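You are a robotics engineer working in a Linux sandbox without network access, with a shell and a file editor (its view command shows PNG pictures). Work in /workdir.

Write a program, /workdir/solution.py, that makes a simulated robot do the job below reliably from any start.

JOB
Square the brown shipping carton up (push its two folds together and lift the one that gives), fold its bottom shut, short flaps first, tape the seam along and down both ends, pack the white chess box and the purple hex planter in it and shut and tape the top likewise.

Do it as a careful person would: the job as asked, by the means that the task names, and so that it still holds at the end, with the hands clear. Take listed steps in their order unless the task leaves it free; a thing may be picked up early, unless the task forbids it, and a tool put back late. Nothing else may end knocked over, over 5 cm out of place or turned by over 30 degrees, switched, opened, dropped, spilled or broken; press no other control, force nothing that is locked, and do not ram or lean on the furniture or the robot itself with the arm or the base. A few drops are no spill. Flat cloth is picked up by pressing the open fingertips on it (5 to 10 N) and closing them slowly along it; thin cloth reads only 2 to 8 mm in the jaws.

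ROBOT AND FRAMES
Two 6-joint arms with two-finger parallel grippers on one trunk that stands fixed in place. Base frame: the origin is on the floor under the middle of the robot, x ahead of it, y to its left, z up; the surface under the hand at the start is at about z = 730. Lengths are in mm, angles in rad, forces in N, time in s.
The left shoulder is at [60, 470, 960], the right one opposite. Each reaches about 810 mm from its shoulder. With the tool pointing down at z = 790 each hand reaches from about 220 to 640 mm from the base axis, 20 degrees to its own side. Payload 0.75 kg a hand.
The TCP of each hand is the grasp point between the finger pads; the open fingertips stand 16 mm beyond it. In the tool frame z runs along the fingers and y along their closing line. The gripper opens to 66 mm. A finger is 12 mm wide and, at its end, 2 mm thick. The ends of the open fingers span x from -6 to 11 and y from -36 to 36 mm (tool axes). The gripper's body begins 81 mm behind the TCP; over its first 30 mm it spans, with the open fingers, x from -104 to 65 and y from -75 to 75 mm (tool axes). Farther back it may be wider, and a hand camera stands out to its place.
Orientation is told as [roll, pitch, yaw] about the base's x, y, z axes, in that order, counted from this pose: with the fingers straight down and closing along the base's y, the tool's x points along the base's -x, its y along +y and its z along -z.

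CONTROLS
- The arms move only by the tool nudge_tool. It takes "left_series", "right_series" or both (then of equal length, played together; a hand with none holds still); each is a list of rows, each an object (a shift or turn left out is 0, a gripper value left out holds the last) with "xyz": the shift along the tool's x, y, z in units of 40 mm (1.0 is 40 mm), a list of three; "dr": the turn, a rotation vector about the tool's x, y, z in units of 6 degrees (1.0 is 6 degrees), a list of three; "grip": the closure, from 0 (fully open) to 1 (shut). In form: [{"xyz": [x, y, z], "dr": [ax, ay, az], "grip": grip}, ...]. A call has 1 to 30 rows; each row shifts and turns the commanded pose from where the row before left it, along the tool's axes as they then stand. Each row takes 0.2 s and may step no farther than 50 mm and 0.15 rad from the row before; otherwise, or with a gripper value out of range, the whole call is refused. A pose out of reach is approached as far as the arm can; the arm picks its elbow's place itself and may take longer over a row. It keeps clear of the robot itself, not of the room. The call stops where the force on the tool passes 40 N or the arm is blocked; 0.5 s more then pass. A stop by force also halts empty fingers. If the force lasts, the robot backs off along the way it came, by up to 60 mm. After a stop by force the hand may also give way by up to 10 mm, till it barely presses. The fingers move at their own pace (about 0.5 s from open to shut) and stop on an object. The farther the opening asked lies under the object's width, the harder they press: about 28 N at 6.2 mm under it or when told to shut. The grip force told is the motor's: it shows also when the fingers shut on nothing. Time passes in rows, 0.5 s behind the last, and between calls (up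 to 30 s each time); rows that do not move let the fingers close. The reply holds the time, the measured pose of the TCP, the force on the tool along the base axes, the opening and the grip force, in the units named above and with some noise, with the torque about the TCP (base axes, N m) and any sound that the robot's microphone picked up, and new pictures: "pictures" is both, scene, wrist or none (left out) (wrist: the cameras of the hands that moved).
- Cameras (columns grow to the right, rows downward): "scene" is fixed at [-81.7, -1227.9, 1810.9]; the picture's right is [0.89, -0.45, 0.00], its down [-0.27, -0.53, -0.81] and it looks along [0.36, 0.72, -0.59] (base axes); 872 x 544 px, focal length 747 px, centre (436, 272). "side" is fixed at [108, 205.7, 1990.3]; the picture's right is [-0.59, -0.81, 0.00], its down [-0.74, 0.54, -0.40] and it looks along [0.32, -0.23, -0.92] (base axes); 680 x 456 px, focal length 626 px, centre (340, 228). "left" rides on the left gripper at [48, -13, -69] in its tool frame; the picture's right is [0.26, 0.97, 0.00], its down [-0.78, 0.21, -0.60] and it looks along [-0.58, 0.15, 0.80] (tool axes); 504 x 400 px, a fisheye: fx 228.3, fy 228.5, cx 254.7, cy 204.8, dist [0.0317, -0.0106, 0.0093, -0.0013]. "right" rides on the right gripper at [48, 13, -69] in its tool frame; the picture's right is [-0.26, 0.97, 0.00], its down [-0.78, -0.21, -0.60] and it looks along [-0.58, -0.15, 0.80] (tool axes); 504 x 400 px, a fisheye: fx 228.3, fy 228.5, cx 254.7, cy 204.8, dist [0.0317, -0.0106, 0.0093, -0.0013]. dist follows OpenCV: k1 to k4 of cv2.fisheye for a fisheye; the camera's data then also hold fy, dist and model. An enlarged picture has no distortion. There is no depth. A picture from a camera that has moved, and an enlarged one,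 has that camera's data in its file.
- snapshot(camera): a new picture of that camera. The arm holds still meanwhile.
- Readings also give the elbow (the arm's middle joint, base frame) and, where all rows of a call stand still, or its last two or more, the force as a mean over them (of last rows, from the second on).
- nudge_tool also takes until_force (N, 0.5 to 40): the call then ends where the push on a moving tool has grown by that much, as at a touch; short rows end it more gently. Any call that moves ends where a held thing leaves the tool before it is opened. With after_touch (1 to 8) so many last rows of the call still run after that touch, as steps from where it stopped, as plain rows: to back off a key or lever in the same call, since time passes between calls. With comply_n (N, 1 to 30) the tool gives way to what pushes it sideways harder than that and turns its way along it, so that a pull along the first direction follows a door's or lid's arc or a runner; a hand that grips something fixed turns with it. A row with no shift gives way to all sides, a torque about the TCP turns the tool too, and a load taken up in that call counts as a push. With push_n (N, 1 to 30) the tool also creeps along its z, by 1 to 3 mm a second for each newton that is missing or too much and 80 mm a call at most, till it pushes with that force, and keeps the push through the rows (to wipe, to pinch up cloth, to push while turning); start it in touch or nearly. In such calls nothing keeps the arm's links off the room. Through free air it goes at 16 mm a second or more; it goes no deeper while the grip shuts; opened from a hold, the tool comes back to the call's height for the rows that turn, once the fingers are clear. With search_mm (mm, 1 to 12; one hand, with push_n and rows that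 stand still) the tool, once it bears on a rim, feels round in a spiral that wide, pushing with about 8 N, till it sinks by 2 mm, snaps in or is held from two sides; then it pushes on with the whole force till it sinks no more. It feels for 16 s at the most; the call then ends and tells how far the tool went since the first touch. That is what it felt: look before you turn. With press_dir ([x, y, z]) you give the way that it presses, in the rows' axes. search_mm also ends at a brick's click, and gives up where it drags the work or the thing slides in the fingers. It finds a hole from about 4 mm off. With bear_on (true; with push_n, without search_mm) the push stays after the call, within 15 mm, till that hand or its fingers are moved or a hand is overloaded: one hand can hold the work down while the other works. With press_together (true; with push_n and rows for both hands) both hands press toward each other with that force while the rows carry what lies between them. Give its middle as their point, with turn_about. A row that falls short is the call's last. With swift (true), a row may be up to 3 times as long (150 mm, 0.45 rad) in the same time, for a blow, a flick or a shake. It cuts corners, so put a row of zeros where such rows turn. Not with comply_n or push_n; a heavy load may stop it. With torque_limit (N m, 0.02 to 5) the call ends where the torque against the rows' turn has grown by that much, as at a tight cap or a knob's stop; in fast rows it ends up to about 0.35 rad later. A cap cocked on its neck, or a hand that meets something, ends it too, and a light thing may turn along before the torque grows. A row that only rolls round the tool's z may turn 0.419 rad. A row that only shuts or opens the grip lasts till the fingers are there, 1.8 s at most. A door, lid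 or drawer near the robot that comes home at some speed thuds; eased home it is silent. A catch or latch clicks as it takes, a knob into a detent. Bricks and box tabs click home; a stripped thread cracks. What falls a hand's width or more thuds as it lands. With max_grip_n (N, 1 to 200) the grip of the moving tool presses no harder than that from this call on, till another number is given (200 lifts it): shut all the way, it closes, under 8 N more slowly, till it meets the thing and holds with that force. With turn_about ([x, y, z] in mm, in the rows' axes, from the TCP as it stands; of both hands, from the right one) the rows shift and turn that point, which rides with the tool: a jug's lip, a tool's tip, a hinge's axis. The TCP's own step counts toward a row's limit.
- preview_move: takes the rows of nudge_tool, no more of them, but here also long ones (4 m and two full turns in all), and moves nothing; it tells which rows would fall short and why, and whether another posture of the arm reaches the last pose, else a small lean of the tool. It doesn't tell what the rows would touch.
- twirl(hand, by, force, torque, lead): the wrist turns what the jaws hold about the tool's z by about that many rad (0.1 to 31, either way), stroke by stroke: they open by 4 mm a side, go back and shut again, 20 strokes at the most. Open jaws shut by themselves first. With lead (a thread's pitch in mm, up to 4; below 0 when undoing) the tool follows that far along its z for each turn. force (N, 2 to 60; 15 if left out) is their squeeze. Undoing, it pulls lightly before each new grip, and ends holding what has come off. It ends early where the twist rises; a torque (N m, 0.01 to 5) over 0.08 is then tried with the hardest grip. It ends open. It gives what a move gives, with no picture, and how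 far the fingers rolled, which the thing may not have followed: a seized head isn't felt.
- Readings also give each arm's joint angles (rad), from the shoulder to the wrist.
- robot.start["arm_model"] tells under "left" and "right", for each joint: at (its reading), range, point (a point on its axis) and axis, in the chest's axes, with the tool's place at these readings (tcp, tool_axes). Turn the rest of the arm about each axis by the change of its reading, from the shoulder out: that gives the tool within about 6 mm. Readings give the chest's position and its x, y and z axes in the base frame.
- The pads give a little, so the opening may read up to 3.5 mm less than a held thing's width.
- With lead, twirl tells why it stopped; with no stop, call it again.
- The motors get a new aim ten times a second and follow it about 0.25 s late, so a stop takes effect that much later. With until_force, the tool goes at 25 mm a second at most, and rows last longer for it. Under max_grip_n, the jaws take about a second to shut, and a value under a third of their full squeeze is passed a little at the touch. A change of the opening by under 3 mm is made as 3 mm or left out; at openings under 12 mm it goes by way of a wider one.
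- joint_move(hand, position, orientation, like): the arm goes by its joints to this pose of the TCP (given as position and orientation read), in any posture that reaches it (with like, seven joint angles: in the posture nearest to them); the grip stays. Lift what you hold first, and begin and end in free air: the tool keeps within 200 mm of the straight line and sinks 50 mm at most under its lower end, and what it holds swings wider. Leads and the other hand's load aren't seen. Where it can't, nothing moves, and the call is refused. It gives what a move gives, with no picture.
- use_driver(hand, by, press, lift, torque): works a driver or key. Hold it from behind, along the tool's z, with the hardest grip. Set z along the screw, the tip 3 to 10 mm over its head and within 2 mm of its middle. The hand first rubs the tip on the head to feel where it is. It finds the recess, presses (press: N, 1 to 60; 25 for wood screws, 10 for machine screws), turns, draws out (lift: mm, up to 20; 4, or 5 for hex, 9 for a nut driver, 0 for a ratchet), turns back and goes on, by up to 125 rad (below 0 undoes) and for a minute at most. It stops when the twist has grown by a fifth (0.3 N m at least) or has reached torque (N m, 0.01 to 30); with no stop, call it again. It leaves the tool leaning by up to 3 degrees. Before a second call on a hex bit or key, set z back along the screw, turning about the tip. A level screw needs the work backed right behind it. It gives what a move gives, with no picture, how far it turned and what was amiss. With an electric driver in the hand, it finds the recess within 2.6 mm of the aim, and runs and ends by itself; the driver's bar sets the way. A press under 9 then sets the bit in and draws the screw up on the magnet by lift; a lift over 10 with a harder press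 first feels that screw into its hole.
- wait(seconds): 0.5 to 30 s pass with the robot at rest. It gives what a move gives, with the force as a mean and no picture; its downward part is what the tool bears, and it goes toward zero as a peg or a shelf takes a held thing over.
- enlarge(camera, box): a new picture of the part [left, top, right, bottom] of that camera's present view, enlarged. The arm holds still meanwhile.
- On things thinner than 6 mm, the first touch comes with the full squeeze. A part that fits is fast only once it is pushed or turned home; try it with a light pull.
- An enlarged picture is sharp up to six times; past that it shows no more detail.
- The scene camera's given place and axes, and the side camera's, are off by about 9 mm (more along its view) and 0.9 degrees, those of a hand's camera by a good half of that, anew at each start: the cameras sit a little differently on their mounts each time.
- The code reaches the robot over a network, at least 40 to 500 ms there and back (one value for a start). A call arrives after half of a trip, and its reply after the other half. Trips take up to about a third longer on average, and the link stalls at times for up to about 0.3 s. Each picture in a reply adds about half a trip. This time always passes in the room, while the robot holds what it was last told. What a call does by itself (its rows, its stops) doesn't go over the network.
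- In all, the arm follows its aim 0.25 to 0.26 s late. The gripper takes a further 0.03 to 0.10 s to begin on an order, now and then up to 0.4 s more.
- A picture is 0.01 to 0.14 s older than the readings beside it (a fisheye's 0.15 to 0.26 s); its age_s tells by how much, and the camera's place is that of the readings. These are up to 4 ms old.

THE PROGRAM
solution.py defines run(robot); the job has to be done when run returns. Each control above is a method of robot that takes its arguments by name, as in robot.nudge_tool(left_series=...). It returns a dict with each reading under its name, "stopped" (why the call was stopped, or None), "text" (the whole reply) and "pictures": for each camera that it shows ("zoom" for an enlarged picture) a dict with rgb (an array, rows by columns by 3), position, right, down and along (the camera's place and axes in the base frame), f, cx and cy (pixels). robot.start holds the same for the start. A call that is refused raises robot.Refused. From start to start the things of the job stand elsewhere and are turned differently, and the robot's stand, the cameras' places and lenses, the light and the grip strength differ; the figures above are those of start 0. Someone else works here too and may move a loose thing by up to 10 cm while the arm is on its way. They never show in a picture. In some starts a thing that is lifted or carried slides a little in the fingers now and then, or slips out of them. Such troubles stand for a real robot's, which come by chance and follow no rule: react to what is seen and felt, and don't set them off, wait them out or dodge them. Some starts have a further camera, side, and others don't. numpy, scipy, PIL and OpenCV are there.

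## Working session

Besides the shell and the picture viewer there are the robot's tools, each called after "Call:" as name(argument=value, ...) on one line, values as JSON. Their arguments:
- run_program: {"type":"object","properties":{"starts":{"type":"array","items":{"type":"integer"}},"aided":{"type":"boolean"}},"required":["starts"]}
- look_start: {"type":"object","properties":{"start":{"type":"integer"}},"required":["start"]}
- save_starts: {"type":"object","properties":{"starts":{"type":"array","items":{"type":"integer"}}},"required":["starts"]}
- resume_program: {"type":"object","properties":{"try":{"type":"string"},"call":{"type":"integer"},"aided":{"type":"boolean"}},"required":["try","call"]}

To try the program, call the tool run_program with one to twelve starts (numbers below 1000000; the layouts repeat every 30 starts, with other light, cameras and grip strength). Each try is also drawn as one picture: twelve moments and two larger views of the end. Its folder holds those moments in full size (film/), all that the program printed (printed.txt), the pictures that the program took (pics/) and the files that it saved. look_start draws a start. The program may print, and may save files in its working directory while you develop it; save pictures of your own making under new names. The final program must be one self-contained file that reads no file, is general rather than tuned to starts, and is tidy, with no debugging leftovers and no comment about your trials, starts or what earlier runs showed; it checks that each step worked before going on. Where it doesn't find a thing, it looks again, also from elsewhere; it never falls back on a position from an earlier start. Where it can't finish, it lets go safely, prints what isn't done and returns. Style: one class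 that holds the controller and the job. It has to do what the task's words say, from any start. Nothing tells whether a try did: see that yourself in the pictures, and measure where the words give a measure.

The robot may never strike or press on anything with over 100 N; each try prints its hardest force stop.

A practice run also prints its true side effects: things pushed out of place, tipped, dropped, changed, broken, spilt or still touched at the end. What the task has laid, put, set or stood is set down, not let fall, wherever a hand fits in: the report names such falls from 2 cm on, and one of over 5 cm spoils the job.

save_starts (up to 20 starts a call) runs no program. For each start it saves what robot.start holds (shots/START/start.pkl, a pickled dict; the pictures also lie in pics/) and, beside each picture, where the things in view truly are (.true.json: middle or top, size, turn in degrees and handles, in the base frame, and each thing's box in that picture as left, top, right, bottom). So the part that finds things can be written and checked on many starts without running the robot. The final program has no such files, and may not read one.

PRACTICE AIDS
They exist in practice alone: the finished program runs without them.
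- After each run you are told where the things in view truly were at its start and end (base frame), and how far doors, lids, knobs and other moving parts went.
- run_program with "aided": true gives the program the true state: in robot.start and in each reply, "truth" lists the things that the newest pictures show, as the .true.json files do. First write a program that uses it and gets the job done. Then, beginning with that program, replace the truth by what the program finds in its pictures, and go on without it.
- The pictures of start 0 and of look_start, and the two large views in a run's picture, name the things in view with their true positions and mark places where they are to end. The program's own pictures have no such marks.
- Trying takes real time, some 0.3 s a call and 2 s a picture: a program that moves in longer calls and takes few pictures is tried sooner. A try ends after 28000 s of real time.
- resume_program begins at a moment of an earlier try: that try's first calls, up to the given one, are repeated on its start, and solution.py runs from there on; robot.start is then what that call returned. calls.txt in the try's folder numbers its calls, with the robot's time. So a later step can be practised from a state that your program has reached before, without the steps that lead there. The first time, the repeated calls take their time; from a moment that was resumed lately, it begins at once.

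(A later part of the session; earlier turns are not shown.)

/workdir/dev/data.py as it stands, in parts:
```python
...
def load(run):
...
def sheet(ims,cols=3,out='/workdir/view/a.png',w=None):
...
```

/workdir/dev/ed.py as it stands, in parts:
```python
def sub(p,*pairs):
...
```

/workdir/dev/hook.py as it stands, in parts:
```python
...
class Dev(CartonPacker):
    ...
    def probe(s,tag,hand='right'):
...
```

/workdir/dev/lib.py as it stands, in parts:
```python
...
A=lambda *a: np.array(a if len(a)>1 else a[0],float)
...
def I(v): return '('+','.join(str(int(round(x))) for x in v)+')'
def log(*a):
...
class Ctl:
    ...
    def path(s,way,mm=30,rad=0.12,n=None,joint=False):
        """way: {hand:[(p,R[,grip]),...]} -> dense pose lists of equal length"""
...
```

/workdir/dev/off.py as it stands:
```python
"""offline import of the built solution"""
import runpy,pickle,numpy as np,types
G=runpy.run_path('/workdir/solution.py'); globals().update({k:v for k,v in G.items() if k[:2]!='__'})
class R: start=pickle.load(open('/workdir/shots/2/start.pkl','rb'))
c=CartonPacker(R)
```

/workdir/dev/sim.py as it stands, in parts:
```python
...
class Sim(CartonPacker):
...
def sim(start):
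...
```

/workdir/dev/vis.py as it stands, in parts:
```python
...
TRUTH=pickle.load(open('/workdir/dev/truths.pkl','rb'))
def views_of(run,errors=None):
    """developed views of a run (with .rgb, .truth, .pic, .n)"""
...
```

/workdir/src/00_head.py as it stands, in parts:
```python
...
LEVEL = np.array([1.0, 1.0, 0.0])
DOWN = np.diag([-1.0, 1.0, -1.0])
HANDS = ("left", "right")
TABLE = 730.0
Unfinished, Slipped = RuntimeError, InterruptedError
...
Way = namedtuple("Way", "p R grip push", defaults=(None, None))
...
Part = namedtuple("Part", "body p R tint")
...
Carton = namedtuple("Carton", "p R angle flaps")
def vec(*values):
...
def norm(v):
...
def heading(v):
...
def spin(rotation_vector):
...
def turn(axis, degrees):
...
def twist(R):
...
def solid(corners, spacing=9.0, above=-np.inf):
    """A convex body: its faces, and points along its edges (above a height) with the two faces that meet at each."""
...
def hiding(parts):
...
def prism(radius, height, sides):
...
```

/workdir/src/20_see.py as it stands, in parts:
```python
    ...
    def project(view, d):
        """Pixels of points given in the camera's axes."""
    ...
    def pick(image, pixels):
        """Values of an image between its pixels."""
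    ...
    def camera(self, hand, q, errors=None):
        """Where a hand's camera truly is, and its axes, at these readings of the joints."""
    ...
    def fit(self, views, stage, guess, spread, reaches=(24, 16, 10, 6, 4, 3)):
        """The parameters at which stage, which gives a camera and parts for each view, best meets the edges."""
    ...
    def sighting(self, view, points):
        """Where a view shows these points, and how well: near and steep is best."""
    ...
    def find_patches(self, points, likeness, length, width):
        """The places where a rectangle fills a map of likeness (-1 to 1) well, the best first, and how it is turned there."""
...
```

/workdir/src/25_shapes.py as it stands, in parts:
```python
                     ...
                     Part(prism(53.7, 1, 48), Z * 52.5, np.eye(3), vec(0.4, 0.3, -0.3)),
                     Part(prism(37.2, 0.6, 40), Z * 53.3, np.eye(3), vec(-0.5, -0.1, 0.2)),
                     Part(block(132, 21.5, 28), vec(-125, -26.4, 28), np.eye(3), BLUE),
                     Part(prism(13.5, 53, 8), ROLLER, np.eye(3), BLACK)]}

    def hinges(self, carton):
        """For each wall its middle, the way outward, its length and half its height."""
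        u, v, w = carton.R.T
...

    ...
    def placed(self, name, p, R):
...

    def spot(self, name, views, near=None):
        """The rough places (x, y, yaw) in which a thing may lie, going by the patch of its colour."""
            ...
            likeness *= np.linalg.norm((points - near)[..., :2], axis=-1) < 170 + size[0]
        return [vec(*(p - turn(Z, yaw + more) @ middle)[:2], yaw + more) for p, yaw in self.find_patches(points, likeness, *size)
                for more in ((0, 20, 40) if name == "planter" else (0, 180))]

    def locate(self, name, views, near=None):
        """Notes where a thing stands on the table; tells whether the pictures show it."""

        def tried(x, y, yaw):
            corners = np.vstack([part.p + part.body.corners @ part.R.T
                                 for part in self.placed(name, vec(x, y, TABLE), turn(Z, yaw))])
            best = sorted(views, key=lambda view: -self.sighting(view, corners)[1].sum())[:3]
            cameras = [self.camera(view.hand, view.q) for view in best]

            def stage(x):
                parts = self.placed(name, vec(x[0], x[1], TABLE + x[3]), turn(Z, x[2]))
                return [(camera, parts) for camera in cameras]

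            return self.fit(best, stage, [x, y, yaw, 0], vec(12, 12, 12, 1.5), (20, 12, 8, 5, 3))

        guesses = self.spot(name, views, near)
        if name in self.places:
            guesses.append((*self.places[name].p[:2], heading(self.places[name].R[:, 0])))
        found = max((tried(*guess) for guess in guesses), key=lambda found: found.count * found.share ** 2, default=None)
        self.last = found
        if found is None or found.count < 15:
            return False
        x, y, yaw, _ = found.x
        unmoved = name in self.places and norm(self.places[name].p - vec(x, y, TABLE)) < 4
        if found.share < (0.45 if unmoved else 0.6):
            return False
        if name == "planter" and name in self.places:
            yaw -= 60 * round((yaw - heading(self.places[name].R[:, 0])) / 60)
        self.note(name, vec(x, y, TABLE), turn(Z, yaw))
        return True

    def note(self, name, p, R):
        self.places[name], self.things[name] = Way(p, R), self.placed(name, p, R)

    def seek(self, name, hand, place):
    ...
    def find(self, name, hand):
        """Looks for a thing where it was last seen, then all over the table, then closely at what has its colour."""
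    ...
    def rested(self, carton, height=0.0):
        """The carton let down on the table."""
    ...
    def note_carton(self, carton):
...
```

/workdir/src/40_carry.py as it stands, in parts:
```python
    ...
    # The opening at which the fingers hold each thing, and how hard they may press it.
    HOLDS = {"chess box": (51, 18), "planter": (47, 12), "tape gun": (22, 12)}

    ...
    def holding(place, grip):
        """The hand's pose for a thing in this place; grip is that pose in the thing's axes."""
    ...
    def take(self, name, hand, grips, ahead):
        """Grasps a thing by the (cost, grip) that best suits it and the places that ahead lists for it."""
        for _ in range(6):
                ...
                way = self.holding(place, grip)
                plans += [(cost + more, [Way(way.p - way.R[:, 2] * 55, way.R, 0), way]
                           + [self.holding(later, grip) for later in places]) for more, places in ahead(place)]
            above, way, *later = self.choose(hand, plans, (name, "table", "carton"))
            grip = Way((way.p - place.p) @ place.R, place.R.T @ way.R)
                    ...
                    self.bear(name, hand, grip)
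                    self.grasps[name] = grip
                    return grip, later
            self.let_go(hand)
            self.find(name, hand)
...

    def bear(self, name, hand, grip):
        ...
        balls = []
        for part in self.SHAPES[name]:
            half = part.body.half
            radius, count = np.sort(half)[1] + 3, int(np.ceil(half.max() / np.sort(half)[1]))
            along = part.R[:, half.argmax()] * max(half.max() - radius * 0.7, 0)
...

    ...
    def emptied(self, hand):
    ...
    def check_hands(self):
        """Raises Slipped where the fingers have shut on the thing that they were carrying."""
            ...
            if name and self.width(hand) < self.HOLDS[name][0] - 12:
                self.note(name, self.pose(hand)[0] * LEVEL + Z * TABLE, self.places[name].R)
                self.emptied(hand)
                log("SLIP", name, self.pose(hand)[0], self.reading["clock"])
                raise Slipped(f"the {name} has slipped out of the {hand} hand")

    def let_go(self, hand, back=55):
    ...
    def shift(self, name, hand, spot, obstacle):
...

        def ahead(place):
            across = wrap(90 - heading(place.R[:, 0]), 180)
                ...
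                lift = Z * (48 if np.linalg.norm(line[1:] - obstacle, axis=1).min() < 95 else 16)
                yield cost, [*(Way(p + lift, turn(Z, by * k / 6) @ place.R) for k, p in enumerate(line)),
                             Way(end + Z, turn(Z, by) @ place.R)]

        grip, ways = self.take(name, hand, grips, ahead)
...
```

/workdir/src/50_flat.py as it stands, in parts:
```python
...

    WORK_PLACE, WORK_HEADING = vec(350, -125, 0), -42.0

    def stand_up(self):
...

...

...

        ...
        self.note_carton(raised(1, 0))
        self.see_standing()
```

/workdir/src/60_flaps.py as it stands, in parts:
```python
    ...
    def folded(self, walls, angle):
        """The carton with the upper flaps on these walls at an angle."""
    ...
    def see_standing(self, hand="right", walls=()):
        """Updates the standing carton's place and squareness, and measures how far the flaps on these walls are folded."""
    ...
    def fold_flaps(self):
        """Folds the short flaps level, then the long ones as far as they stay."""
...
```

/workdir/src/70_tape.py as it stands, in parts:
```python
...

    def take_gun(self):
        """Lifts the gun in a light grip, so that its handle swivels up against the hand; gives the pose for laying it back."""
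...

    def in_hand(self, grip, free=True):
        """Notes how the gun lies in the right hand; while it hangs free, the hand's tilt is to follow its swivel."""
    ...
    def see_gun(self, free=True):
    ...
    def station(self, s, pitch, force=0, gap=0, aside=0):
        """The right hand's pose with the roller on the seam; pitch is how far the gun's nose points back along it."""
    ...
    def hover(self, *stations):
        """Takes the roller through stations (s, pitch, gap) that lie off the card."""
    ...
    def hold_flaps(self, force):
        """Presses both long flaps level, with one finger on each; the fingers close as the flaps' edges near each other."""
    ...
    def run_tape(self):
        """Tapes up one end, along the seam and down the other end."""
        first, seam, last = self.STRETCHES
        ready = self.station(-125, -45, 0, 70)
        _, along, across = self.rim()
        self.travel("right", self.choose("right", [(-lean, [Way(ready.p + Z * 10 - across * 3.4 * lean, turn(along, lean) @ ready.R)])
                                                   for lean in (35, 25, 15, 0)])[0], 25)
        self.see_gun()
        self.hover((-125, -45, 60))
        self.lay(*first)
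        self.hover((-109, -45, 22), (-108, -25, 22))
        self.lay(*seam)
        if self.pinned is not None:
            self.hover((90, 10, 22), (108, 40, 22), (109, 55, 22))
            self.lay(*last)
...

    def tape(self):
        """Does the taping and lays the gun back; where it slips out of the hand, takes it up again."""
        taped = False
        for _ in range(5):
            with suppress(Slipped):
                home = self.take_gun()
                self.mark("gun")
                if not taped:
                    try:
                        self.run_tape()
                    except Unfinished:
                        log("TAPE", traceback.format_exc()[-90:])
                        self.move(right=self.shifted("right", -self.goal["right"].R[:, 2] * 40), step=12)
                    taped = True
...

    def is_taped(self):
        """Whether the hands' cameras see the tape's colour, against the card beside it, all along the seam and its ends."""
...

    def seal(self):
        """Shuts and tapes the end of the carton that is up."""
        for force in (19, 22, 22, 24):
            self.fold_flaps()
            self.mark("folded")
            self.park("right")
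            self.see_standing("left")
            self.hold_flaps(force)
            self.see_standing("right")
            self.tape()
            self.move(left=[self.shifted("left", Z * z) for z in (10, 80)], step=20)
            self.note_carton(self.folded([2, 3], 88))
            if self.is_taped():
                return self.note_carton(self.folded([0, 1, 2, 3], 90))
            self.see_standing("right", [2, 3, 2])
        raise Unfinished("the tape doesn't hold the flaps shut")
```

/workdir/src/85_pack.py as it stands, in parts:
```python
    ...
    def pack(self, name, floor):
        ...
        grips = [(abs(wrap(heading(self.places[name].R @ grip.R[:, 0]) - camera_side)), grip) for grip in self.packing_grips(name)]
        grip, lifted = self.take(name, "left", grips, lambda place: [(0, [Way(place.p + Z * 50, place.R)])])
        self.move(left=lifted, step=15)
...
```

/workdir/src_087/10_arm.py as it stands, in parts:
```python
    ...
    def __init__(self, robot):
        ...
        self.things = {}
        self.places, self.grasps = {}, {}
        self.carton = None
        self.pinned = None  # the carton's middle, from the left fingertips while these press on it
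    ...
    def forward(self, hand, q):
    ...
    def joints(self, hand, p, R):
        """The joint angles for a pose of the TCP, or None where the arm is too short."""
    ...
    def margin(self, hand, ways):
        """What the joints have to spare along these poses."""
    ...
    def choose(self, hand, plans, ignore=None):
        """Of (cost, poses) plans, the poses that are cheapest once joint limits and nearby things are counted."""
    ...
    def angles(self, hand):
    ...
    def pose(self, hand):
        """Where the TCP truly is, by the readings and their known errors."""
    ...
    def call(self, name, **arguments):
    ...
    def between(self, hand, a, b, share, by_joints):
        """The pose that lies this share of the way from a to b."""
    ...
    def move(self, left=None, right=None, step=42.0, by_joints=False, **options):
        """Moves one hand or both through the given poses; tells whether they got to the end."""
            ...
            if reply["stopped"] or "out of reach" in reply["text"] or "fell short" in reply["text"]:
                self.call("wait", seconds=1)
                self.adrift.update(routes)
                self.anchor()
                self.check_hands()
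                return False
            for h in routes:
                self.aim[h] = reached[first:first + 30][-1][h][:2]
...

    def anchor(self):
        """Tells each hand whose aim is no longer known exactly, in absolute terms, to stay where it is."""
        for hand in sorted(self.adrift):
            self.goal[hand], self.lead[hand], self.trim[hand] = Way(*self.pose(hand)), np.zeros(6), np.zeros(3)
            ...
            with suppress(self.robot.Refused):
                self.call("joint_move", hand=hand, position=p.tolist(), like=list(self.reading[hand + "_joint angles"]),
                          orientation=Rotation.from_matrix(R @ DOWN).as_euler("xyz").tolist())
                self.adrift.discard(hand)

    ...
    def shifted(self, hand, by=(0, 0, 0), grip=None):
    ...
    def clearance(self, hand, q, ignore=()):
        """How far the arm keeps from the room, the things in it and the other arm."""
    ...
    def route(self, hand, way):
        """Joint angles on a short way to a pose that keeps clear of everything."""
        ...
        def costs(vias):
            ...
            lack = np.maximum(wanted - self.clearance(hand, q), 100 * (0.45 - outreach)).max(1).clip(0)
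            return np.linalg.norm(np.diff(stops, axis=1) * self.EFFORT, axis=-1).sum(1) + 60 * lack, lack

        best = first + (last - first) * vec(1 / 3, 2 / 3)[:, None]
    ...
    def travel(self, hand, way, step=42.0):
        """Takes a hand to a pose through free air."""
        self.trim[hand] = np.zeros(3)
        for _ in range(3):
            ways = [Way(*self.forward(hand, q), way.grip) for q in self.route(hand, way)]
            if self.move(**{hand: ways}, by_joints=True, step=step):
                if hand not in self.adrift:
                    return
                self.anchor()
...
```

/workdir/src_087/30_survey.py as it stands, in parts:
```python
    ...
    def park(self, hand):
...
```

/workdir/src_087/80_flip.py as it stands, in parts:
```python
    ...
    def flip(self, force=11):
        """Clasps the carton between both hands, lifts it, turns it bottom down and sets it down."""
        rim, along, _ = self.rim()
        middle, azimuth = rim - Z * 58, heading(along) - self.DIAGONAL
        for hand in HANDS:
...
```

```bash
cd /workdir && cat > dev/state.py <<'E'
"""offline: load a mark into c (exec after dev/vis.py)"""
import glob
def unpack(o):
    if isinstance(o,tuple) and len(o)==2 and isinstance(o[0],str) and o[0][0]=='#': return globals()[o[0][1:]](*map(unpack,o[1]))
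    if isinstance(o,dict): return {k:unpack(v) for k,v in o.items()}
    if isinstance(o,list): return [unpack(x) for x in o]
    return o
def setq(h,q): c.reading[h+'_joint angles']=np.insert(vec(q),2,0); c.goal[h]=Way(*c.pose(h))
def mark(run,tag,k=0):
    M=[m for m in pickle.load(open(glob.glob(f'/workdir/runs/{run}/marks.pkl')[0],'rb')) if m[0]==tag]
    t,clock,q,d=M[k]; c.__dict__.update(unpack(d)); setq('left',q[:6]); setq('right',q[6:]); return clock
E
cat > /tmp/g3.py <<'E'
exec(open('/workdir/dev/vis.py').read()); exec(open('/workdir/dev/state.py').read())
import json
def show(qs):
    qs=[c.joints('right',*c.goal['right'][:2])]+list(qs)
    for a,b in zip(qs,qs[1:]):
        for s in (.25,.5,.75,1):
            q=a+(b-a)*s; p,R=c.forward('right',q); G=R@c.gun.R.T
            print('   ',p.round(),q,'plate up',G[2,2].round(2),'nose z',G[2,0].round(2),'clr',c.clearance('right',q).round())
for st,k in ((10,0),(13,1)):
    t=mark(f'088_start{st}','gun',k); c.reading['right_width']=22; c.reading['left_width']=0
    S=[json.loads(l) for l in open(f'runs/088_start{st}/shots.txt')]; s=[s for s in S if s['clock']<(614 if st==10 else 1250)][-1]
    setq('left',s['q']['left']); w=c.station(100,25,0,70); setq('right',c.joints('right',w.p,w.R)-c.errors['right'][:6])
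    home=c.holding(c.gun_home,c.grasps['tape gun']); print(st,w.p.round(),'->',home.p.round())
    show(c.route('right',Way(home.p+Z*110,home.R)))
E
python3 /tmp/g3.py
```

```text
10 [ 242.  -18. 1168.] -> [ 556. -619.  757.]
    [ 250.  -35. 1187.] [ 1.42  0.16  1.12 -0.67  1.47  0.38] plate up -0.01 nose z -0.91 clr 38.0
    [ 258.  -53. 1206.] [ 1.4   0.13  1.1  -0.68  1.51  0.37] plate up -0.03 nose z -0.91 clr 49.0
    [ 264.  -72. 1224.] [ 1.38  0.1   1.08 -0.68  1.55  0.36] plate up -0.04 nose z -0.91 clr 62.0
    [ 269.  -92. 1241.] [ 1.37  0.07  1.06 -0.69  1.6   0.36] plate up -0.05 nose z -0.92 clr 80.0
    [ 392. -137. 1176.] [ 0.91  0.08  1.19 -0.3   1.36  0.7 ] plate up 0.05 nose z -0.99 clr 59.0
    [ 501. -235. 1137.] [0.45 0.1  1.31 0.1  1.12 1.04] plate up 0.32 nose z -0.77 clr 96.0
    [ 584. -398. 1125.] [-0.    0.11  1.44  0.5   0.88  1.38] plate up 0.69 nose z -0.31 clr 53.0
    [ 590. -629. 1122.] [-0.46  0.13  1.57  0.9   0.64  1.72] plate up 0.95 nose z 0.12 clr 97.0
    [ 593. -632. 1056.] [-0.46  0.2   1.63  0.92  0.6   1.72] plate up 0.98 nose z 0.04 clr 57.0
    [ 588. -631.  991.] [-0.45  0.27  1.7   0.93  0.57  1.71] plate up 0.99 nose z -0.05 clr 45.0
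    [ 576. -627.  927.] [-0.45  0.35  1.76  0.95  0.54  1.71] plate up 0.99 nose z -0.14 clr 47.0
    [ 556. -619.  867.] [-0.45  0.42  1.83  0.96  0.5   1.7 ] plate up 0.97 nose z -0.23 clr 40.0
13 [ 255.  -15. 1099.] -> [ 527. -614.  757.]
    [ 334. -100. 1085.] [ 1.17  0.15  1.42 -0.58  1.35  0.58] plate up 0.1 nose z -0.93 clr 50.0
    [ 384. -195. 1073.] [ 0.92  0.09  1.5  -0.48  1.41  0.62] plate up 0.21 nose z -0.93 clr 40.0
    [ 404. -289. 1062.] [ 0.68  0.03  1.58 -0.38  1.47  0.66] plate up 0.31 nose z -0.91 clr 69.0
    [ 398. -376. 1053.] [ 0.43 -0.03  1.66 -0.28  1.53  0.7 ] plate up 0.42 nose z -0.88 clr 112.0
    [ 430. -421. 1021.] [ 0.26 -0.01  1.74 -0.26  1.34  1.19] plate up 0.35 nose z -0.94 clr 83.0
    [ 452. -473.  991.] [ 0.1   0.01  1.81 -0.23  1.14  1.68] plate up 0.39 nose z -0.9 clr 82.0
    [ 462. -530.  963.] [-0.07  0.04  1.89 -0.2   0.95  2.17] plate up 0.54 nose z -0.78 clr 35.0
    [ 461. -590.  939.] [-0.23  0.06  1.97 -0.18  0.75  2.66] plate up 0.72 nose z -0.62 clr 80.0
    [ 482. -573.  916.] [-0.27  0.12  1.98  0.12  0.63  2.47] plate up 0.83 nose z -0.53 clr 62.0
    [ 503. -571.  900.] [-0.31  0.18  2.    0.41  0.5   2.28] plate up 0.91 nose z -0.42 clr 38.0
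    [ 520. -586.  885.] [-0.35  0.25  2.01  0.71  0.37  2.09] plate up 0.95 nose z -0.32 clr 34.0
    [ 527. -614.  867.] [-0.38  0.31  2.03  1.    0.25  1.9 ] plate up 0.97 nose z -0.25 clr 58.0
```

```bash
cd /workdir && cat > /tmp/g4.py <<'E'
exec(open('/workdir/dev/vis.py').read()); exec(open('/workdir/dev/state.py').read())
mark('088_start10','gun')
V=[v for v in views_of('088_start10') if v.shot['clock']>600]
ims=[]
for i in (0,1,2,10):
    v=V[i]; t=v.truth['blue tape gun']; yaw=t['yaw']
    h=vec(t['handles'][0]); ce=vec(t['centre'])
    best=None
    for dy in (0,180):
        R=turn(Z,yaw+dy)@turn(X,180); e=norm((ce+R@vec(-93.3,-18.4,0)-h)[:2])
        if best is None or e<best[0]: best=(e,R,yaw+dy)
    e,R,yaw=best; p=ce+R@vec(35.5,8.5,-29)
    cam=c.camera(v.hand,v.q)
    def stage(x): return [(cam,c.placed('tape gun',p+x[:3],spin(np.radians(x[3:]))@R))]
    f=c.fit([v],stage,np.zeros(6),vec(8,8,2,4,4,4),(12,8,5,3)); print(i,e,yaw,p,f.x,f.share,f.count)
    P=p+f.x[:3]; G=spin(np.radians(f.x[3:]))@R
    # rectified picture on the plate's plane
    xs,ys=np.meshgrid(np.arange(-200,140,.5),np.arange(-90,80,.5)); pts=P+np.stack([xs,ys,0*xs+1.5],-1)@G.T
    im=c.pick(np.float32(v.rgb),c.project(v,(pts-cam[0])@cam[1])).clip(0,255).astype(np.uint8).copy()
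    for x in range(-200,140,20): cv2.line(im,((x+200)*2,0),((x+200)*2,6+6*(x%100==0)),(255,255,0),1)
    for y in range(-80,80,20): cv2.line(im,(0,(y+90)*2),(6+6*(y==0),(y+90)*2),(255,255,0),1)
    ims.append(im)
sheet(ims,2)
E
python3 /tmp/g4.py
```

```text
0 0.729504461434086 83.0 [ 540.76 -254.8   786.  ] [ 0.68  2.27  2.22  1.79 -3.88  0.38] 0.5306122448979592 26
1 1.6729299504323005 83.0 [ 537.76 -254.8   786.  ] [-1.27  0.93  1.12  2.94 -5.14 -0.23] 0.603448275862069 70
2 1.2175372144886984 82.0 [ 539.36 -256.03  786.  ] [-0.02  3.11  0.36  3.07  0.18  1.18] 0.43478260869565216 30
10 0.9448571922261578 77.0 [ 522.27 -259.32  786.  ] [ 2.8   3.55  0.05  3.35 -3.05  0.56] 0.6759259259259259 73
```

View /workdir/view/a.png

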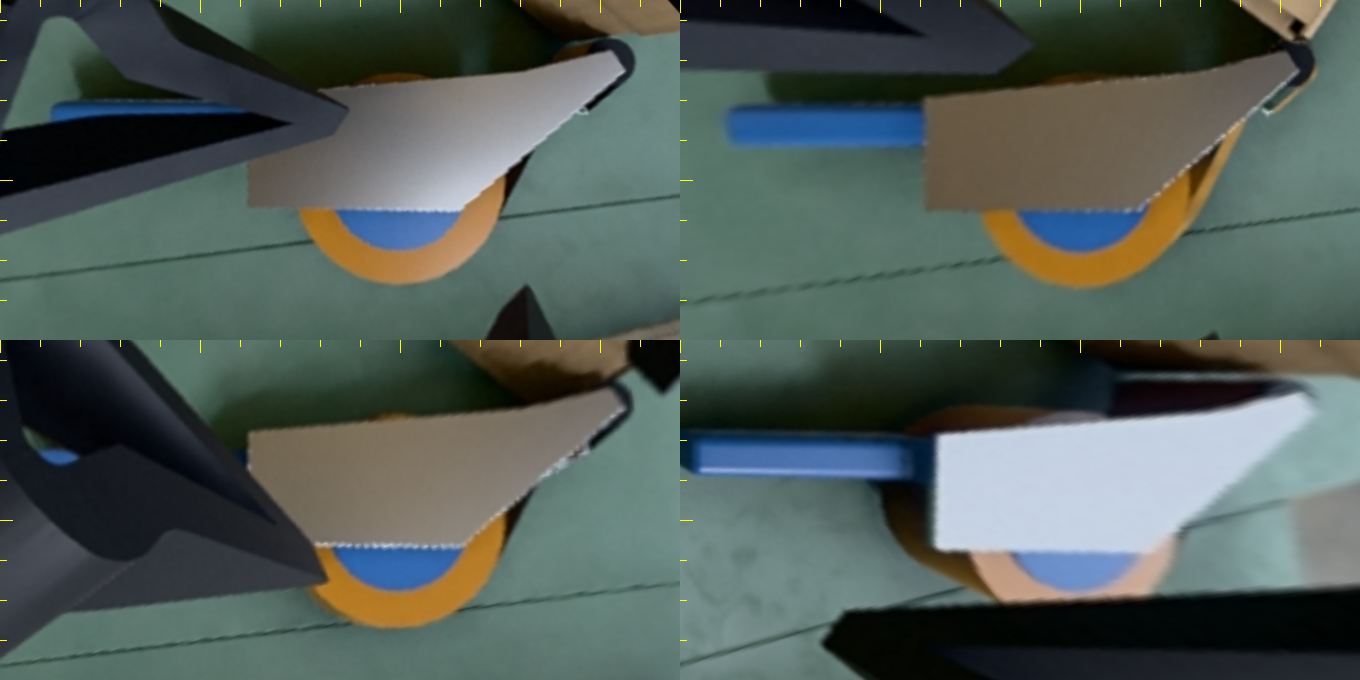

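```bash
cd /workdir && cat dev/ed.py && rm -rf src_088 && cp -r src src_088
python3 - <<'E'
import sys; sys.path.insert(0,'dev')
from ed import *
sub('src/10_arm.py',
'''        self.places, self.grasps = {}, {}
''','''        self.places, self.grasps, self.fallen = {}, {}, set()
''',
'''                self.call("wait", seconds=1)
                self.adrift.update(routes)
                self.anchor()
                self.check_hands()
                return False
''','''                self.recover(routes)
                return False
''',
'''    def anchor(self):
        """Tells each hand whose aim is no longer known exactly, in absolute terms, to stay where it is."""
''','''    def recover(self, moved):
        """After a stop, which slackens both hands: anchors them, and has one that was pressing at rest press again."""
        pressing = {h: (self.goal[h], self.trim[h]) for h in HANDS if h not in moved and np.any(self.goal[h].push)}
        self.call("wait", seconds=1)
        self.adrift.update(HANDS)
        self.anchor()
        self.check_hands()
        for hand, (way, self.trim[hand]) in pressing.items():
            self.move(**{hand: way}, step=6)

    def anchor(self, like=None):
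        """Tells each hand whose aim is no longer known exactly, in absolute terms, to stay where it is."""
''',
'''                self.call("joint_move", hand=hand, position=p.tolist(), like=list(self.reading[hand + "_joint angles"]),
''','''                self.call("joint_move", hand=hand, position=p.tolist(),
                          like=np.insert(self.angles(hand) if like is None else like, 2, 0).tolist(),
''',
'''        self.trim[hand] = np.zeros(3)
        for _ in range(3):
            ways =''','''        self.trim[hand] = np.zeros(3)
        for _ in range(3):
            if self.angles(hand)[4] < 0:  # the wrist has flipped
                self.adrift = {hand}
                self.anchor(like=self.joints(hand, *self.aim[hand]))
            ways =''',
'''            return np.linalg.norm(np.diff(stops, axis=1) * self.EFFORT, axis=-1).sum(1) + 60 * lack, lack
''','''            height = self.forward(hand, q)[0][..., 2].mean(1) if self.carried[hand] else 0
            return np.linalg.norm(np.diff(stops, axis=1) * self.EFFORT, axis=-1).sum(1) + 60 * lack + 2 * height, lack
''')
sub('src/25_shapes.py',
'''                     Part(prism(37.2, 0.6, 40), Z * 53.3, np.eye(3), vec(-0.5, -0.1, 0.2)),
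''','''                     *(Part(prism(radius, 0.6, 40), Z * z, np.eye(3), vec(-0.5, -0.1, 0.2))
                       for radius, z in ((37.2, 53.3), (35, 4.5))),
                     Part(solid([(x, y, z) for x, y in ((-94, -18), (-94, 39), (14, 39), (95, -31), (89, -40)) for z in (-1, 1)]),
                          vec(18, -24, 2), np.eye(3), None),
''',
'''    def hinges(self, carton):
''','''    # How else than upright each thing may lie after a fall: its axes, and the height of its origin.
    RESTS = {"chess box": [], "planter": [], "tape gun": [(turn(X, 180), 56)]}

    def hinges(self, carton):
''',
'''    def spot(self, name, views, near=None):''','''    def spot(self, name, views, near=None, rest=np.eye(3)):''',
'''        return [vec(*(p - turn(Z, yaw + more) @ middle)[:2], yaw + more) for p, yaw in self.find_patches(points, likeness, *size)
''','''        return [vec(*(p - turn(Z, yaw + more) @ rest @ middle)[:2], yaw + more)
                for p, yaw in self.find_patches(points, likeness, *size)
''')
between('src/25_shapes.py','    def locate(self','    def note(self, name','''    def locate(self, name, views, near=None):
        """Notes where a thing lies on the table; tells whether the pictures show it."""
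        fallen = name in self.fallen

        def tried(guess):
            corners = np.vstack([part.p + part.body.corners @ part.R.T for part in self.placed(name, guess.p, guess.R)])
            best = sorted(views, key=lambda view: -self.sighting(view, corners)[1].sum())[:3]
            cameras = [self.camera(view.hand, view.q) for view in best]

            def made(x):
                return guess.p + x[:3], spin(np.radians(x[3:] * (fallen, fallen, 1))) @ guess.R

            def stage(x):
                parts = self.placed(name, *made(x)) + hiding(self.things.get("carton", []))
                return [(camera, parts) for camera in cameras]

            found = self.fit(best, stage, np.zeros(6), vec(12, 12, 1.5 + fallen, 3, 3, 12), (20, 12, 8, 5, 3))
            found.p, found.R = made(found.x * (1, 1, fallen, 1, 1, 1))
            return found

        guesses = [Way(vec(x, y, TABLE + height), turn(Z, yaw) @ rest)
                   for rest, height in [(np.eye(3), 0)] + self.RESTS[name] * fallen
                   for x, y, yaw in self.spot(name, views, near, rest)]
        before = self.places.get(name)
        found = max(map(tried, guesses + [before] * bool(before)), key=lambda found: found.count * found.share ** 2, default=None)
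        self.last = found
        if found is None or found.count < 15 or found.share < (0.45 if before and norm(before.p - found.p) < 4 else 0.6):
            return False
        if name == "planter" and before:
            found.R = min((found.R @ turn(Z, by) for by in range(0, 360, 60)), key=lambda R: norm(R - before.R))
        self.note(name, found.p, found.R)
        return True

''')
sub('src/40_carry.py',
'"tape gun": (22, 12)}','"tape gun": (22, 16)}',
'(name, "table", "carton"))','(name, "table"))',
'''        for part in self.SHAPES[name]:
            half = part.body.half
''','''        for part in (part for part in self.SHAPES[name] if part.tint is not None):
            half = part.body.half
''',
'''                self.note(name, self.pose(hand)[0] * LEVEL + Z * TABLE, self.places[name].R)
                self.emptied(hand)
''','''                self.note(name, self.pose(hand)[0] * LEVEL + Z * TABLE, turn(Z, heading(self.places[name].R[:, 0])))
                self.fallen.add(name)
                self.emptied(hand)
''')
sub('src/50_flat.py','WORK_PLACE, WORK_HEADING = vec(350, -125, 0), -42.0','WORK_PLACE, WORK_HEADING = vec(343, -133, 0), -43.0')
between('src/70_tape.py','    def take_gun(self','    def in_hand(self','''    NOSE, STOP = vec(112, -26.4, 0), 55  # the gun swivels in the fingers till its handle meets the hand, at this tilt

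    def rearing(self, place, grip, angles):
        """The hand's poses while it holds the gun's handle up by these angles and the nose stays where it lies."""
        way, nose = self.holding(place, grip), place.p + place.R @ self.NOSE
        return [Way(nose + turn(place.R[:, 1], angle) @ (way.p - nose), way.R) for angle in angles]

    def gun_grips(self):
        return [(3 * abs(skew) + (40 - tilt) / 2, Way(vec(-78, -26.4, 27), turn(Z, skew) @ turn(Y, -tilt) @ DOWN @ turn(Z, 180)))
                for skew in range(-12, 13, 2) for tilt in range(8, 41, 4)]

    def lifting(self, place, grip):
        """The hand's poses from the gun lying in a place to its nose hanging clear of the table."""
        ways = self.rearing(place, grip, np.linspace(0, self.STOP + 4 - np.degrees(np.arcsin(grip.R[0, 2])), 4))
        return ways + [Way(ways[-1].p + Z * 60, ways[-1].R)]

    def take_gun(self):
        """Lifts the gun in a light grip, so that its handle swivels up against the hand, and then holds it fast."""
        for _ in range(4):
            self.find("tape gun", "right")
            grip, ways = self.take("tape gun", "right", self.gun_grips(), lambda place, grip: [(0, self.lifting(place, grip))])
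            self.gun_home = self.gun_home or self.places["tape gun"]
            self.in_hand(grip)
            self.move(right=ways[:-1], step=8)
            self.grip("right", 1)
            self.move(right=ways[-1], step=15)
            self.see_gun()
            if self.gun_sits():
                return
            self.put_gun()
        raise Unfinished("the tape gun doesn't sit in the hand")

    def gun_sits(self):
        return abs(self.gun.p[2] - 27) < 7 and 38 < self.swivel < self.STOP + 4

    def put_gun(self):
        """Lays the gun down, nose first, where it was found."""
        skew = heading(self.grasps["tape gun"].R[:, 1]) + 90
        *_, above = ways = self.choose("right", [(cost, self.lifting(self.gun_home, grip)) for cost, grip in self.gun_grips()
                                                 if abs(heading(grip.R[:, 1]) + 90) < 7], ("tape gun", "table"))
        self.travel("right", above, 25)
        self.move(right=[*ways[-2:0:-1], Way(ways[0].p - Z * 3, ways[0].R)], step=8)
        self.note("tape gun", *self.gun_home[:2])
        self.let_go("right")

    def right_gun(self):
        """Lets an overturned gun hang from its handle's end, and lays it down on its plate in line with its place."""
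        end, home = vec(-168, -26.4, 28), self.gun_home
        grips = [(abs(tilt) + 3 * abs(skew), Way(end, turn(Z, skew) @ turn(Y, tilt) @ turn(Z, side)))
                 for side in (0, 180) for skew in range(-12, 13, 4) for tilt in range(-30, 41, 10)]

        def hoisting(place, grip):
            way = self.holding(place, grip)
            inward = (self.SHOULDER["right"] + X * 380 - way.p) * LEVEL
            for share in (0, 0.3, 0.6):
                yield 50 * share, [Way(way.p + Z * 180, way.R), Way(way.p + Z * 325 + inward * share, way.R)]

        grip, ways = self.take("tape gun", "right", grips, hoisting)
        self.move(right=ways, step=15)
        self.probe("hanging")
        spot = Way(home.p - home.R[:, 0] * max(home.p[0] - 540, 0), home.R)
        side = turn(Z, 180 * (grip.R[1, 1] < 0))
        arc = self.rearing(spot, Way(end + X * 8, DOWN), (90, 90, 80, 70, 55, 40, 20, 0))
        arc[0] = Way(arc[0].p + Z * 55, None)
        first, *ways = self.choose("right", [
            (abs(tilt - 30), [Way(way.p, home.R @ turn(Y, -lean) @ DOWN @ side)
                              for way, lean in zip(arc, (tilt, tilt + 30, tilt + 30, tilt + 25, tilt + 15, tilt, 15, 15))])
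            for tilt in range(0, 51, 10)])
        self.move(right=first, by_joints=True, step=20)
        self.probe("over")
        self.move(right=ways, step=12)
        self.probe("laid")
        self.note("tape gun", spot.p, spot.R)
        self.let_go("right")

    def restore_gun(self):
        """Sees that the gun lies in its place, and brings it back there if it has slipped out of the hand."""
        for _ in range(8):
            self.find("tape gun", "right")
            place = self.places["tape gun"]
            if norm(place.p - self.gun_home.p) < 30 and norm(twist(place.R.T @ self.gun_home.R)) < 0.3:
                return self.fallen.discard("tape gun")
            with suppress(Slipped):
                if place.R[2, 2] < 0:
                    self.right_gun()
                else:
                    self.take_gun()
                    self.put_gun()
        raise Unfinished("the tape gun can't be laid back")

''')
sub('src/70_tape.py','''        skew = heading(self.grasps["tape gun"].R[:, 1]) + 90
''','',
'''        ready = self.station(-125, -45, 0, 70)
        _, along, across = self.rim()
        self.travel("right", self.choose("right", [(-lean, [Way(ready.p + Z * 10 - across * 3.4 * lean, turn(along, lean) @ ready.R)])
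                                                   for lean in (35, 25, 15, 0)])[0], 25)
        self.see_gun()
        self.hover((-125, -45, 60))
''','''        _, along, across = self.rim()
        near = [(pitch, self.station(-125, pitch, 0, gap)) for pitch, gap in ((-45, 70), (-45, 50), (-30, 60), (-20, 60))]
        self.travel("right", self.choose("right", [
            (pitch - lean, [Way(way.p + Z * 10 - across * 3.4 * lean, turn(along, lean) @ way.R)])
            for pitch, way in near for lean in (35, 25, 15, 0)])[0], 25)
        self.see_gun()
        if not self.gun_sits():
            return
        self.hover((-125, -45, 45))
''')
between('src/70_tape.py','    def tape(self','    def is_taped(self','''    def tape(self):
        """Takes the gun, does as much of the taping as can be done, and lays the gun back."""
        self.take_gun()
        self.mark("gun")
        try:
            self.run_tape()
        except Unfinished:
            log("TAPE", traceback.format_exc()[-90:])
            with suppress(Unfinished):
                self.move(right=self.shifted("right", -self.goal["right"].R[:, 2] * 40), step=12)
        self.put_gun()

''')
between('src/70_tape.py','    def seal(self','        raise Unfinished("the tape doesn','''    def seal(self):
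        """Shuts and tapes the end of the carton that is up."""
        for force in (19, 22, 22, 22, 24, 24):
            self.fold_flaps()
            self.mark("folded")
            self.park("right")
            self.see_standing("left")
            self.hold_flaps(force)
            self.see_standing("right")
            with suppress(Slipped):
                self.tape()
            self.move(left=[self.shifted("left", Z * z) for z in (10, 80)], step=20)
            taped = self.is_taped()
            if taped:
                self.note_carton(self.folded([0, 1, 2, 3], 90))
            else:
                self.see_standing("right", [2, 3, 2])
            self.restore_gun()
            if taped:
                return
            self.see_standing()
''')
sub('src/80_flip.py','''        rim, along, _ = self.rim()
        middle, azimuth''','''        self.see_standing()
        self.park("right")
        rim, along, _ = self.rim()
        middle, azimuth''')
sub('src/40_carry.py','''        """Grasps a thing by the (cost, grip) that best suits it and the places that ahead lists for it."""''',
'''        """Grasps a thing by the best (cost, grip); ahead gives the (cost, poses) that may follow for a place and a grip."""''',
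'''                plans += [(cost + more, [Way(way.p - way.R[:, 2] * 55, way.R, 0), way]
                           + [self.holding(later, grip) for later in places]) for more, places in ahead(place)]
''','''                plans += [(cost + more, [Way(way.p - way.R[:, 2] * 55, way.R, 0), way, *later])
                          for more, later in ahead(place, grip)]
''',
'''        def ahead(place):''','''        def ahead(place, grip):''',
'''                yield cost, [*(Way(p + lift, turn(Z, by * k / 6) @ place.R) for k, p in enumerate(line)),
                             Way(end + Z, turn(Z, by) @ place.R)]
''','''                places = [*(Way(p + lift, turn(Z, by * k / 6) @ place.R) for k, p in enumerate(line)),
                          Way(end + Z, turn(Z, by) @ place.R)]
                yield cost, [self.holding(later, grip) for later in places]
''')
sub('src/85_pack.py','''lambda place: [(0, [Way(place.p + Z * 50, place.R)])])''','''
                                 lambda place, grip: [(0, [self.holding(Way(place.p + Z * 50, place.R), grip)])])''')
E
sed -i 's/grips, $/grips,/' src/85_pack.py; tools/build; cat dev/off.py
```

```text
def sub(p,*pairs):
    s=open(p).read()
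    for a,b in zip(pairs[::2],pairs[1::2]):
        assert a in s,(p,a[:60]); s=s.replace(a,b)
    open(p,'w').write(s)
def between(p,a,b,new):
    s=open(p).read(); i=s.index(a); j=s.index(b,i) if b else len(s); open(p,'w').write(s[:i]+new+s[j:])
1835 solution.py
"""offline import of the built solution"""
import runpy,pickle,numpy as np,types
G=runpy.run_path('/workdir/solution.py'); globals().update({k:v for k,v in G.items() if k[:2]!='__'})
class R: start=pickle.load(open('/workdir/shots/2/start.pkl','rb'))
c=CartonPacker(R)
```

```bash
cd /workdir && python3 - <<'E'
import sys; sys.path.insert(0,'dev')
from ed import *
sub('src/70_tape.py',
'''            grip, ways = self.take("tape gun", "right", self.gun_grips(), lambda place, grip: [(0, self.lifting(place, grip))])
            self.gun_home = self.gun_home or self.places["tape gun"]
            self.in_hand(grip)
            self.move(right=ways[:-1], step=8)
            self.grip("right", 1)
            self.move(right=ways[-1], step=15)
''','''            grip, (*rising, above) = self.take("tape gun", "right", self.gun_grips(),
                                               lambda place, grip: [(0, self.lifting(place, grip))])
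            self.gun_home = self.gun_home or self.places["tape gun"]
            self.in_hand(grip)
            self.move(right=rising, step=8)
            self.grip("right", 1)
            self.move(right=above, step=15)
''',
'''        *_, above = ways = self.choose("right", [(cost, self.lifting(self.gun_home, grip)) for cost, grip in self.gun_grips()
                                                 if abs(heading(grip.R[:, 1]) + 90) < 7], ("tape gun", "table"))
        self.travel("right", above, 25)
        self.move(right=[*ways[-2:0:-1], Way(ways[0].p - Z * 3, ways[0].R)], step=8)
''','''        plans = [(cost, self.lifting(self.gun_home, grip)[::-1]) for cost, grip in self.gun_grips()]
        above, *sinking, down = self.choose("right", plans, ("tape gun", "table"))
        self.travel("right", above, 25)
        self.move(right=[*sinking, Way(down.p - Z * 3, down.R)], step=8)
''',
'''            for share in (0, 0.3, 0.6):
                yield 50 * share, [Way(way.p + Z * 180, way.R), Way(way.p + Z * 325 + inward * share, way.R)]
''','''            for share in (0.3, 0.6, 0.9):
                yield 20 * share, [Way(way.p + Z * 170, way.R), Way(way.p + Z * 330 + inward * share, way.R)]
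''',
'''        arc = self.rearing(spot, Way(end + X * 8, DOWN), (90, 90, 80, 70, 55, 40, 20, 0))
        arc[0] = Way(arc[0].p + Z * 55, None)
        first, *ways = self.choose("right", [
            (abs(tilt - 30), [Way(way.p, home.R @ turn(Y, -lean) @ DOWN @ side)
                              for way, lean in zip(arc, (tilt, tilt + 30, tilt + 30, tilt + 25, tilt + 15, tilt, 15, 15))])
            for tilt in range(0, 51, 10)])
''','''        arc = [way.p for way in self.rearing(spot, Way(end, DOWN), range(75, -1, -15))]
        first, *ways = self.choose("right", [
            (abs(tilt - 50), [Way(p, home.R @ turn(Y, -lean) @ DOWN @ side)
                              for p, lean in zip([arc[0] + Z * 65] * 2 + arc, (tilt - 30, *np.linspace(tilt, 15, 7)))])
            for tilt in range(30, 81, 10)])
''')
sub('src/40_carry.py','''                    self.grasps[name] = grip
                    return grip, later
''','''                    self.grasps[name], moved = grip, now.p - way.p
                    return grip, [Way(pose.p + moved, pose.R) for pose in later]
''')
open('tests/drop.py','w').write('''
def gunst(c,tag):
    t=c.truth['blue tape gun']; log(f"[{c.n} t={c.reading['clock']:.0f}] ## {tag} gun{I(A(t['centre']))} yaw{t['yaw']:.0f} tilt{t.get('tilt',0):.0f}")
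def test(c):
    for step in (c.take_stock,c.lay_out,c.square,c.stand_up): step()
    c.mark('step3'); c.park('left')
    def probe(tag,hand='right'): c.call('snapshot',camera='scene'); gunst(c,tag); c.st(tag,['right'])
    c.probe=probe; gunst(c,'first')
    for k,(f,roll) in enumerate(((1,0),(.7,-70),(.5,0),(.85,-60))):
        with suppress(Slipped):
            c.take_gun()
            w=Way(vec(430+20*k,-330-100*(1-f),1010),turn(Z,15*(START%5)-10)@turn(X,-roll*.9)@turn(Y,65*f)@c.gun.R)
            if c.margin('right',[w])<.05: w=Way(w.p,turn(Z,45)@turn(Y,85)@c.gun.R)
            c.travel('right',w,25)
            c.move(right=c.goal['right']._replace(grip=0)); c.move(right=c.goal['right']._replace(grip=1))
        probe('dropped'); c.mark('drop')
        c.restore_gun(); probe('restored')
        c.see_standing()
''')
E
tools/build && cat > /tmp/g5.py <<'E'
exec(open('/workdir/dev/vis.py').read()); exec(open('/workdir/dev/sim.py').read())
import time
Sim.see_gun=lambda s,free=True: s.in_hand(Way(vec(-80,-27,27),turn(Y,-54)@DOWN@turn(Z,180)))
Sim.check_hands=lambda s:None
Sim.find=lambda s,*a:None
for st in range(0,30):
    s=sim(st); g=TRUTH[st]['blue tape gun']; G=turn(Z,g['yaw']); G=G if (vec(g['centre'])-vec(g['handles'][0]))@G[:,0]>0 else G@turn(Z,180)
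    s.note('tape gun',(vec(g['centre'])+G@vec(35.5,8.5,0))*LEVEL+Z*TABLE,G)
    s.note_carton(s.rested(Carton(s.WORK_PLACE,turn(Z,-42)@turn(X,-90),90.,np.zeros((2,4)))))
    out=f"{st} home{s.places['tape gun'].p[:2].round()} {heading(G[:,0]):.0f}"
    try:
        t=time.time(); s.take_gun(); gr=s.grasps['tape gun']; out+=f" tilt{np.degrees(np.arcsin(gr.R[0,2])):.0f} skew{heading(gr.R[:,1])+90:.0f} q{s.angles('right')} {time.time()-t:.1f}s"
        s.put_gun(); d=np.random.default_rng(st)
        p=vec(d.uniform(450,580),d.uniform(-550,-330),TABLE+56); yaw=d.uniform(-180,180)
        s.note('tape gun',p,turn(Z,yaw)@turn(X,180)); out+=f' | {p[:2].round()} {yaw:.0f}'; s.park('right'); s.right_gun(); out+=' ok'; s.take_gun(); out+=' ok'
    except Unfinished as e: out+=' '+str(e)
    print(out)
E
python3 /tmp/g5.py
```

```text
1835 solution.pyTraceback (most recent call last):
  File "/tmp/g5.py", line 7, in <module>
    s=sim(st); g=TRUTH[st]['blue tape gun']; G=turn(Z,g['yaw']); G=G if (vec(g['centre'])-vec(g['handles'][0]))@G[:,0]>0 else G@turn(Z,180)
                 ~~~~~~~~~^^^^^^^^^^^^^^^^^
KeyError: 'blue tape gun'
```

```bash
cd /workdir && python3 - <<'E'
import glob,json,pickle
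T=pickle.load(open('dev/truths.pkl','rb'))
print([k for k in T if 'blue tape gun' in T[k]])
G={}
for d in glob.glob('runs/0[6-8]*_start*'):
    st=int(d.split('start')[-1])%30
    try:
        for l in open(d+'/shots.txt'):
            s=json.loads(l); g=[t for t in s['truth'] or [] if 'tape gun' in t['name']]
            if g and s['clock']<120: G[st]=g[0]; break
    except FileNotFoundError: pass
for k in T:
    if 'blue tape gun' in T[k]: G.setdefault(k,T[k]['blue tape gun'])
for k in sorted(G): print(k,[round(a) for a in G[k]['centre']],G[k]['yaw'],[round(a) for a in G[k]['handles'][0]]); T[k]['blue tape gun']=G[k]
pickle.dump(T,open('dev/truths.pkl','wb'))
E
sed -i "s/for st in range(0,30):/for st in [k for k in TRUTH if 'blue tape gun' in TRUTH[k]]:/" /tmp/g5.py; python3 /tmp/g5.py
```

```text
[4, 9, 11, 13, 19, 21, 28]
0 [637, -497, 759] 1.0 [544, -517, 759]
1 [764, -559, 759] -3.0 [669, -572, 759]
2 [618, -498, 759] -11.0 [523, -497, 759]
3 [690, -600, 759] 15.0 [604, -640, 759]
4 [580, -558, 759] -1.0 [487, -573, 759]
5 [735, -627, 759] -13.0 [640, -623, 759]
6 [635, -578, 759] 6.0 [544, -605, 759]
7 [769, -518, 759] -4.0 [674, -528, 759]
8 [649, -613, 759] -7.0 [554, -619, 759]
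9 [637, -548, 759] -17.0 [543, -538, 759]
10 [593, -596, 759] 13.0 [506, -634, 759]
11 [571, -665, 759] -22.0 [478, -646, 759]
12 [652, -610, 759] -4.0 [558, -621, 759]
13 [573, -593, 759] -3.0 [479, -606, 759]
14 [777, -617, 759] -2.0 [683, -632, 759]
15 [658, -473, 759] -7.0 [563, -479, 759]
19 [610, -497, 759] 0.0 [517, -514, 759]
20 [675, -470, 759] -9.0 [580, -473, 759]
21 [597, -594, 759] -23.0 [504, -573, 759]
22 [663, -490, 759] -15.0 [568, -484, 759]
23 [662, -572, 759] -8.0 [567, -577, 759]
28 [617, -535, 759] -16.0 [522, -526, 759]
29 [596, -486, 759] 4.0 [504, -511, 759]
0 home[ 672. -488.] 1 tilt20 skew8 q[-0.1   0.66  1.04  0.1   1.1   2.85] 0.1s | [ 533. -491.] -165 the right hand has no posture for the next move
1 home[ 800. -552.] -3 tilt40 skew6 q[-0.2   0.89  0.91  0.27  0.67  2.74] 1.2s | [ 517. -341.] -128 ok ok
2 home[ 654. -496.] -11 tilt24 skew-4 q[-0.05  0.5   1.37 -0.11  0.86 -2.88] 0.1s | [ 484. -484.] 113 the right hand has no posture for the next move
3 home[ 722. -583.] 15 tilt40 skew0 q[-0.37  0.73  1.23  0.65  0.69  2.12] 0.1s | [ 461. -498.] 108 ok ok
4 home[ 616. -550.] -1 tilt20 skew2 q[-0.23  0.48  1.36  0.11  0.96  2.86] 0.1s | [ 573. -438.] 171 ok ok
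5 home[ 772. -627.] -13 tilt36 skew8 q[-0.29  0.86  0.9   0.18  0.76  2.85] 0.1s | [ 555. -372.] 6 the right hand has no posture for the next move
6 home[ 669. -566.] 6 tilt28 skew0 q[-0.27  0.58  1.29  0.25  0.82  2.64] 0.1s | [ 520. -474.] -47 ok ok
7 home[ 805. -512.] -4 tilt39 skew10 q[-0.14  0.89  0.91  0.26  0.67  2.76] 1.1s | [ 531. -353.] 99 the right hand has no posture for the next move
8 home[ 685. -609.] -7 tilt28 skew2 q[-0.3   0.63  1.2   0.14  0.83  2.86] 0.1s | [ 493. -333.] -65 ok ok
9 home[ 673. -550.] -17 tilt28 skew0 q[-0.14  0.53  1.39 -0.11  0.74 -2.92] 0.1s | [ 563. -487.] 37 ok ok
10 home[ 626. -580.] 13 tilt40 skew0 q[-0.43  0.44  1.74  0.89  0.54  1.81] 0.1s | [ 574. -504.] 118 ok ok
11 home[ 607. -670.] -22 tilt24 skew10 q[-0.43  0.47  1.41  0.12  0.84  2.86] 0.1s | [ 467. -440.] 37 ok ok
12 home[ 688. -604.] -4 tilt28 skew0 q[-0.3   0.64  1.18  0.15  0.84  2.85] 0.1s | [ 483. -342.] -112 ok ok
13 home[ 609. -586.] -3 tilt20 skew0 q[-0.29  0.48  1.36  0.1   0.96  2.86] 0.1s | [ 562. -362.] 112 ok ok
14 home[ 813. -610.] -2 tilt40 skew0 q[-0.28  1.03  0.64  0.22  0.79  2.8 ] 0.1s | [ 558. -471.] 73 ok ok
15 home[ 694. -469.] -7 tilt28 skew-4 q[-0.01  0.58  1.28 -0.12  0.79 -2.89] 0.1s | [ 540. -371.] -56 the right hand has no posture for the next move
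19 home[ 646. -488.] 0 tilt24 skew6 q[-0.11  0.49  1.39  0.12  0.85  2.87] 0.1s | [ 505. -346.] -81 the right hand has no posture for the next move
20 home[ 711. -467.] -9 tilt32 skew0 q[ 0.    0.59  1.34 -0.14  0.66 -2.9 ] 0.1s | [ 486. -449.] -136 the right hand has no posture for the next move
21 home[ 633. -600.] -23 tilt24 skew-2 q[-0.23  0.48  1.41 -0.11  0.84 -2.88] 0.1s | [ 552. -417.] 76 ok ok
22 home[ 699. -491.] -15 tilt28 skew0 q[-0.02  0.6   1.26 -0.15  0.8  -2.82] 0.1s | [ 498. -506.] -148 ok ok
23 home[ 698. -569.] -8 tilt28 skew8 q[-0.23  0.64  1.18  0.15  0.84  2.84] 0.1s | [ 540. -409.] -134 the right hand has no posture for the next move
28 home[ 653. -537.] -16 tilt24 skew-4 q[-0.12  0.51  1.35 -0.12  0.86 -2.85] 0.1s | [ 561. -355.] 96 the right hand has no posture for the next move
29 home[ 631. -475.] 4 tilt24 skew2 q[-0.09  0.44  1.47  0.11  0.81  2.89] 0.1s | [ 457. -439.] 7 the right hand has no posture for the next move
```

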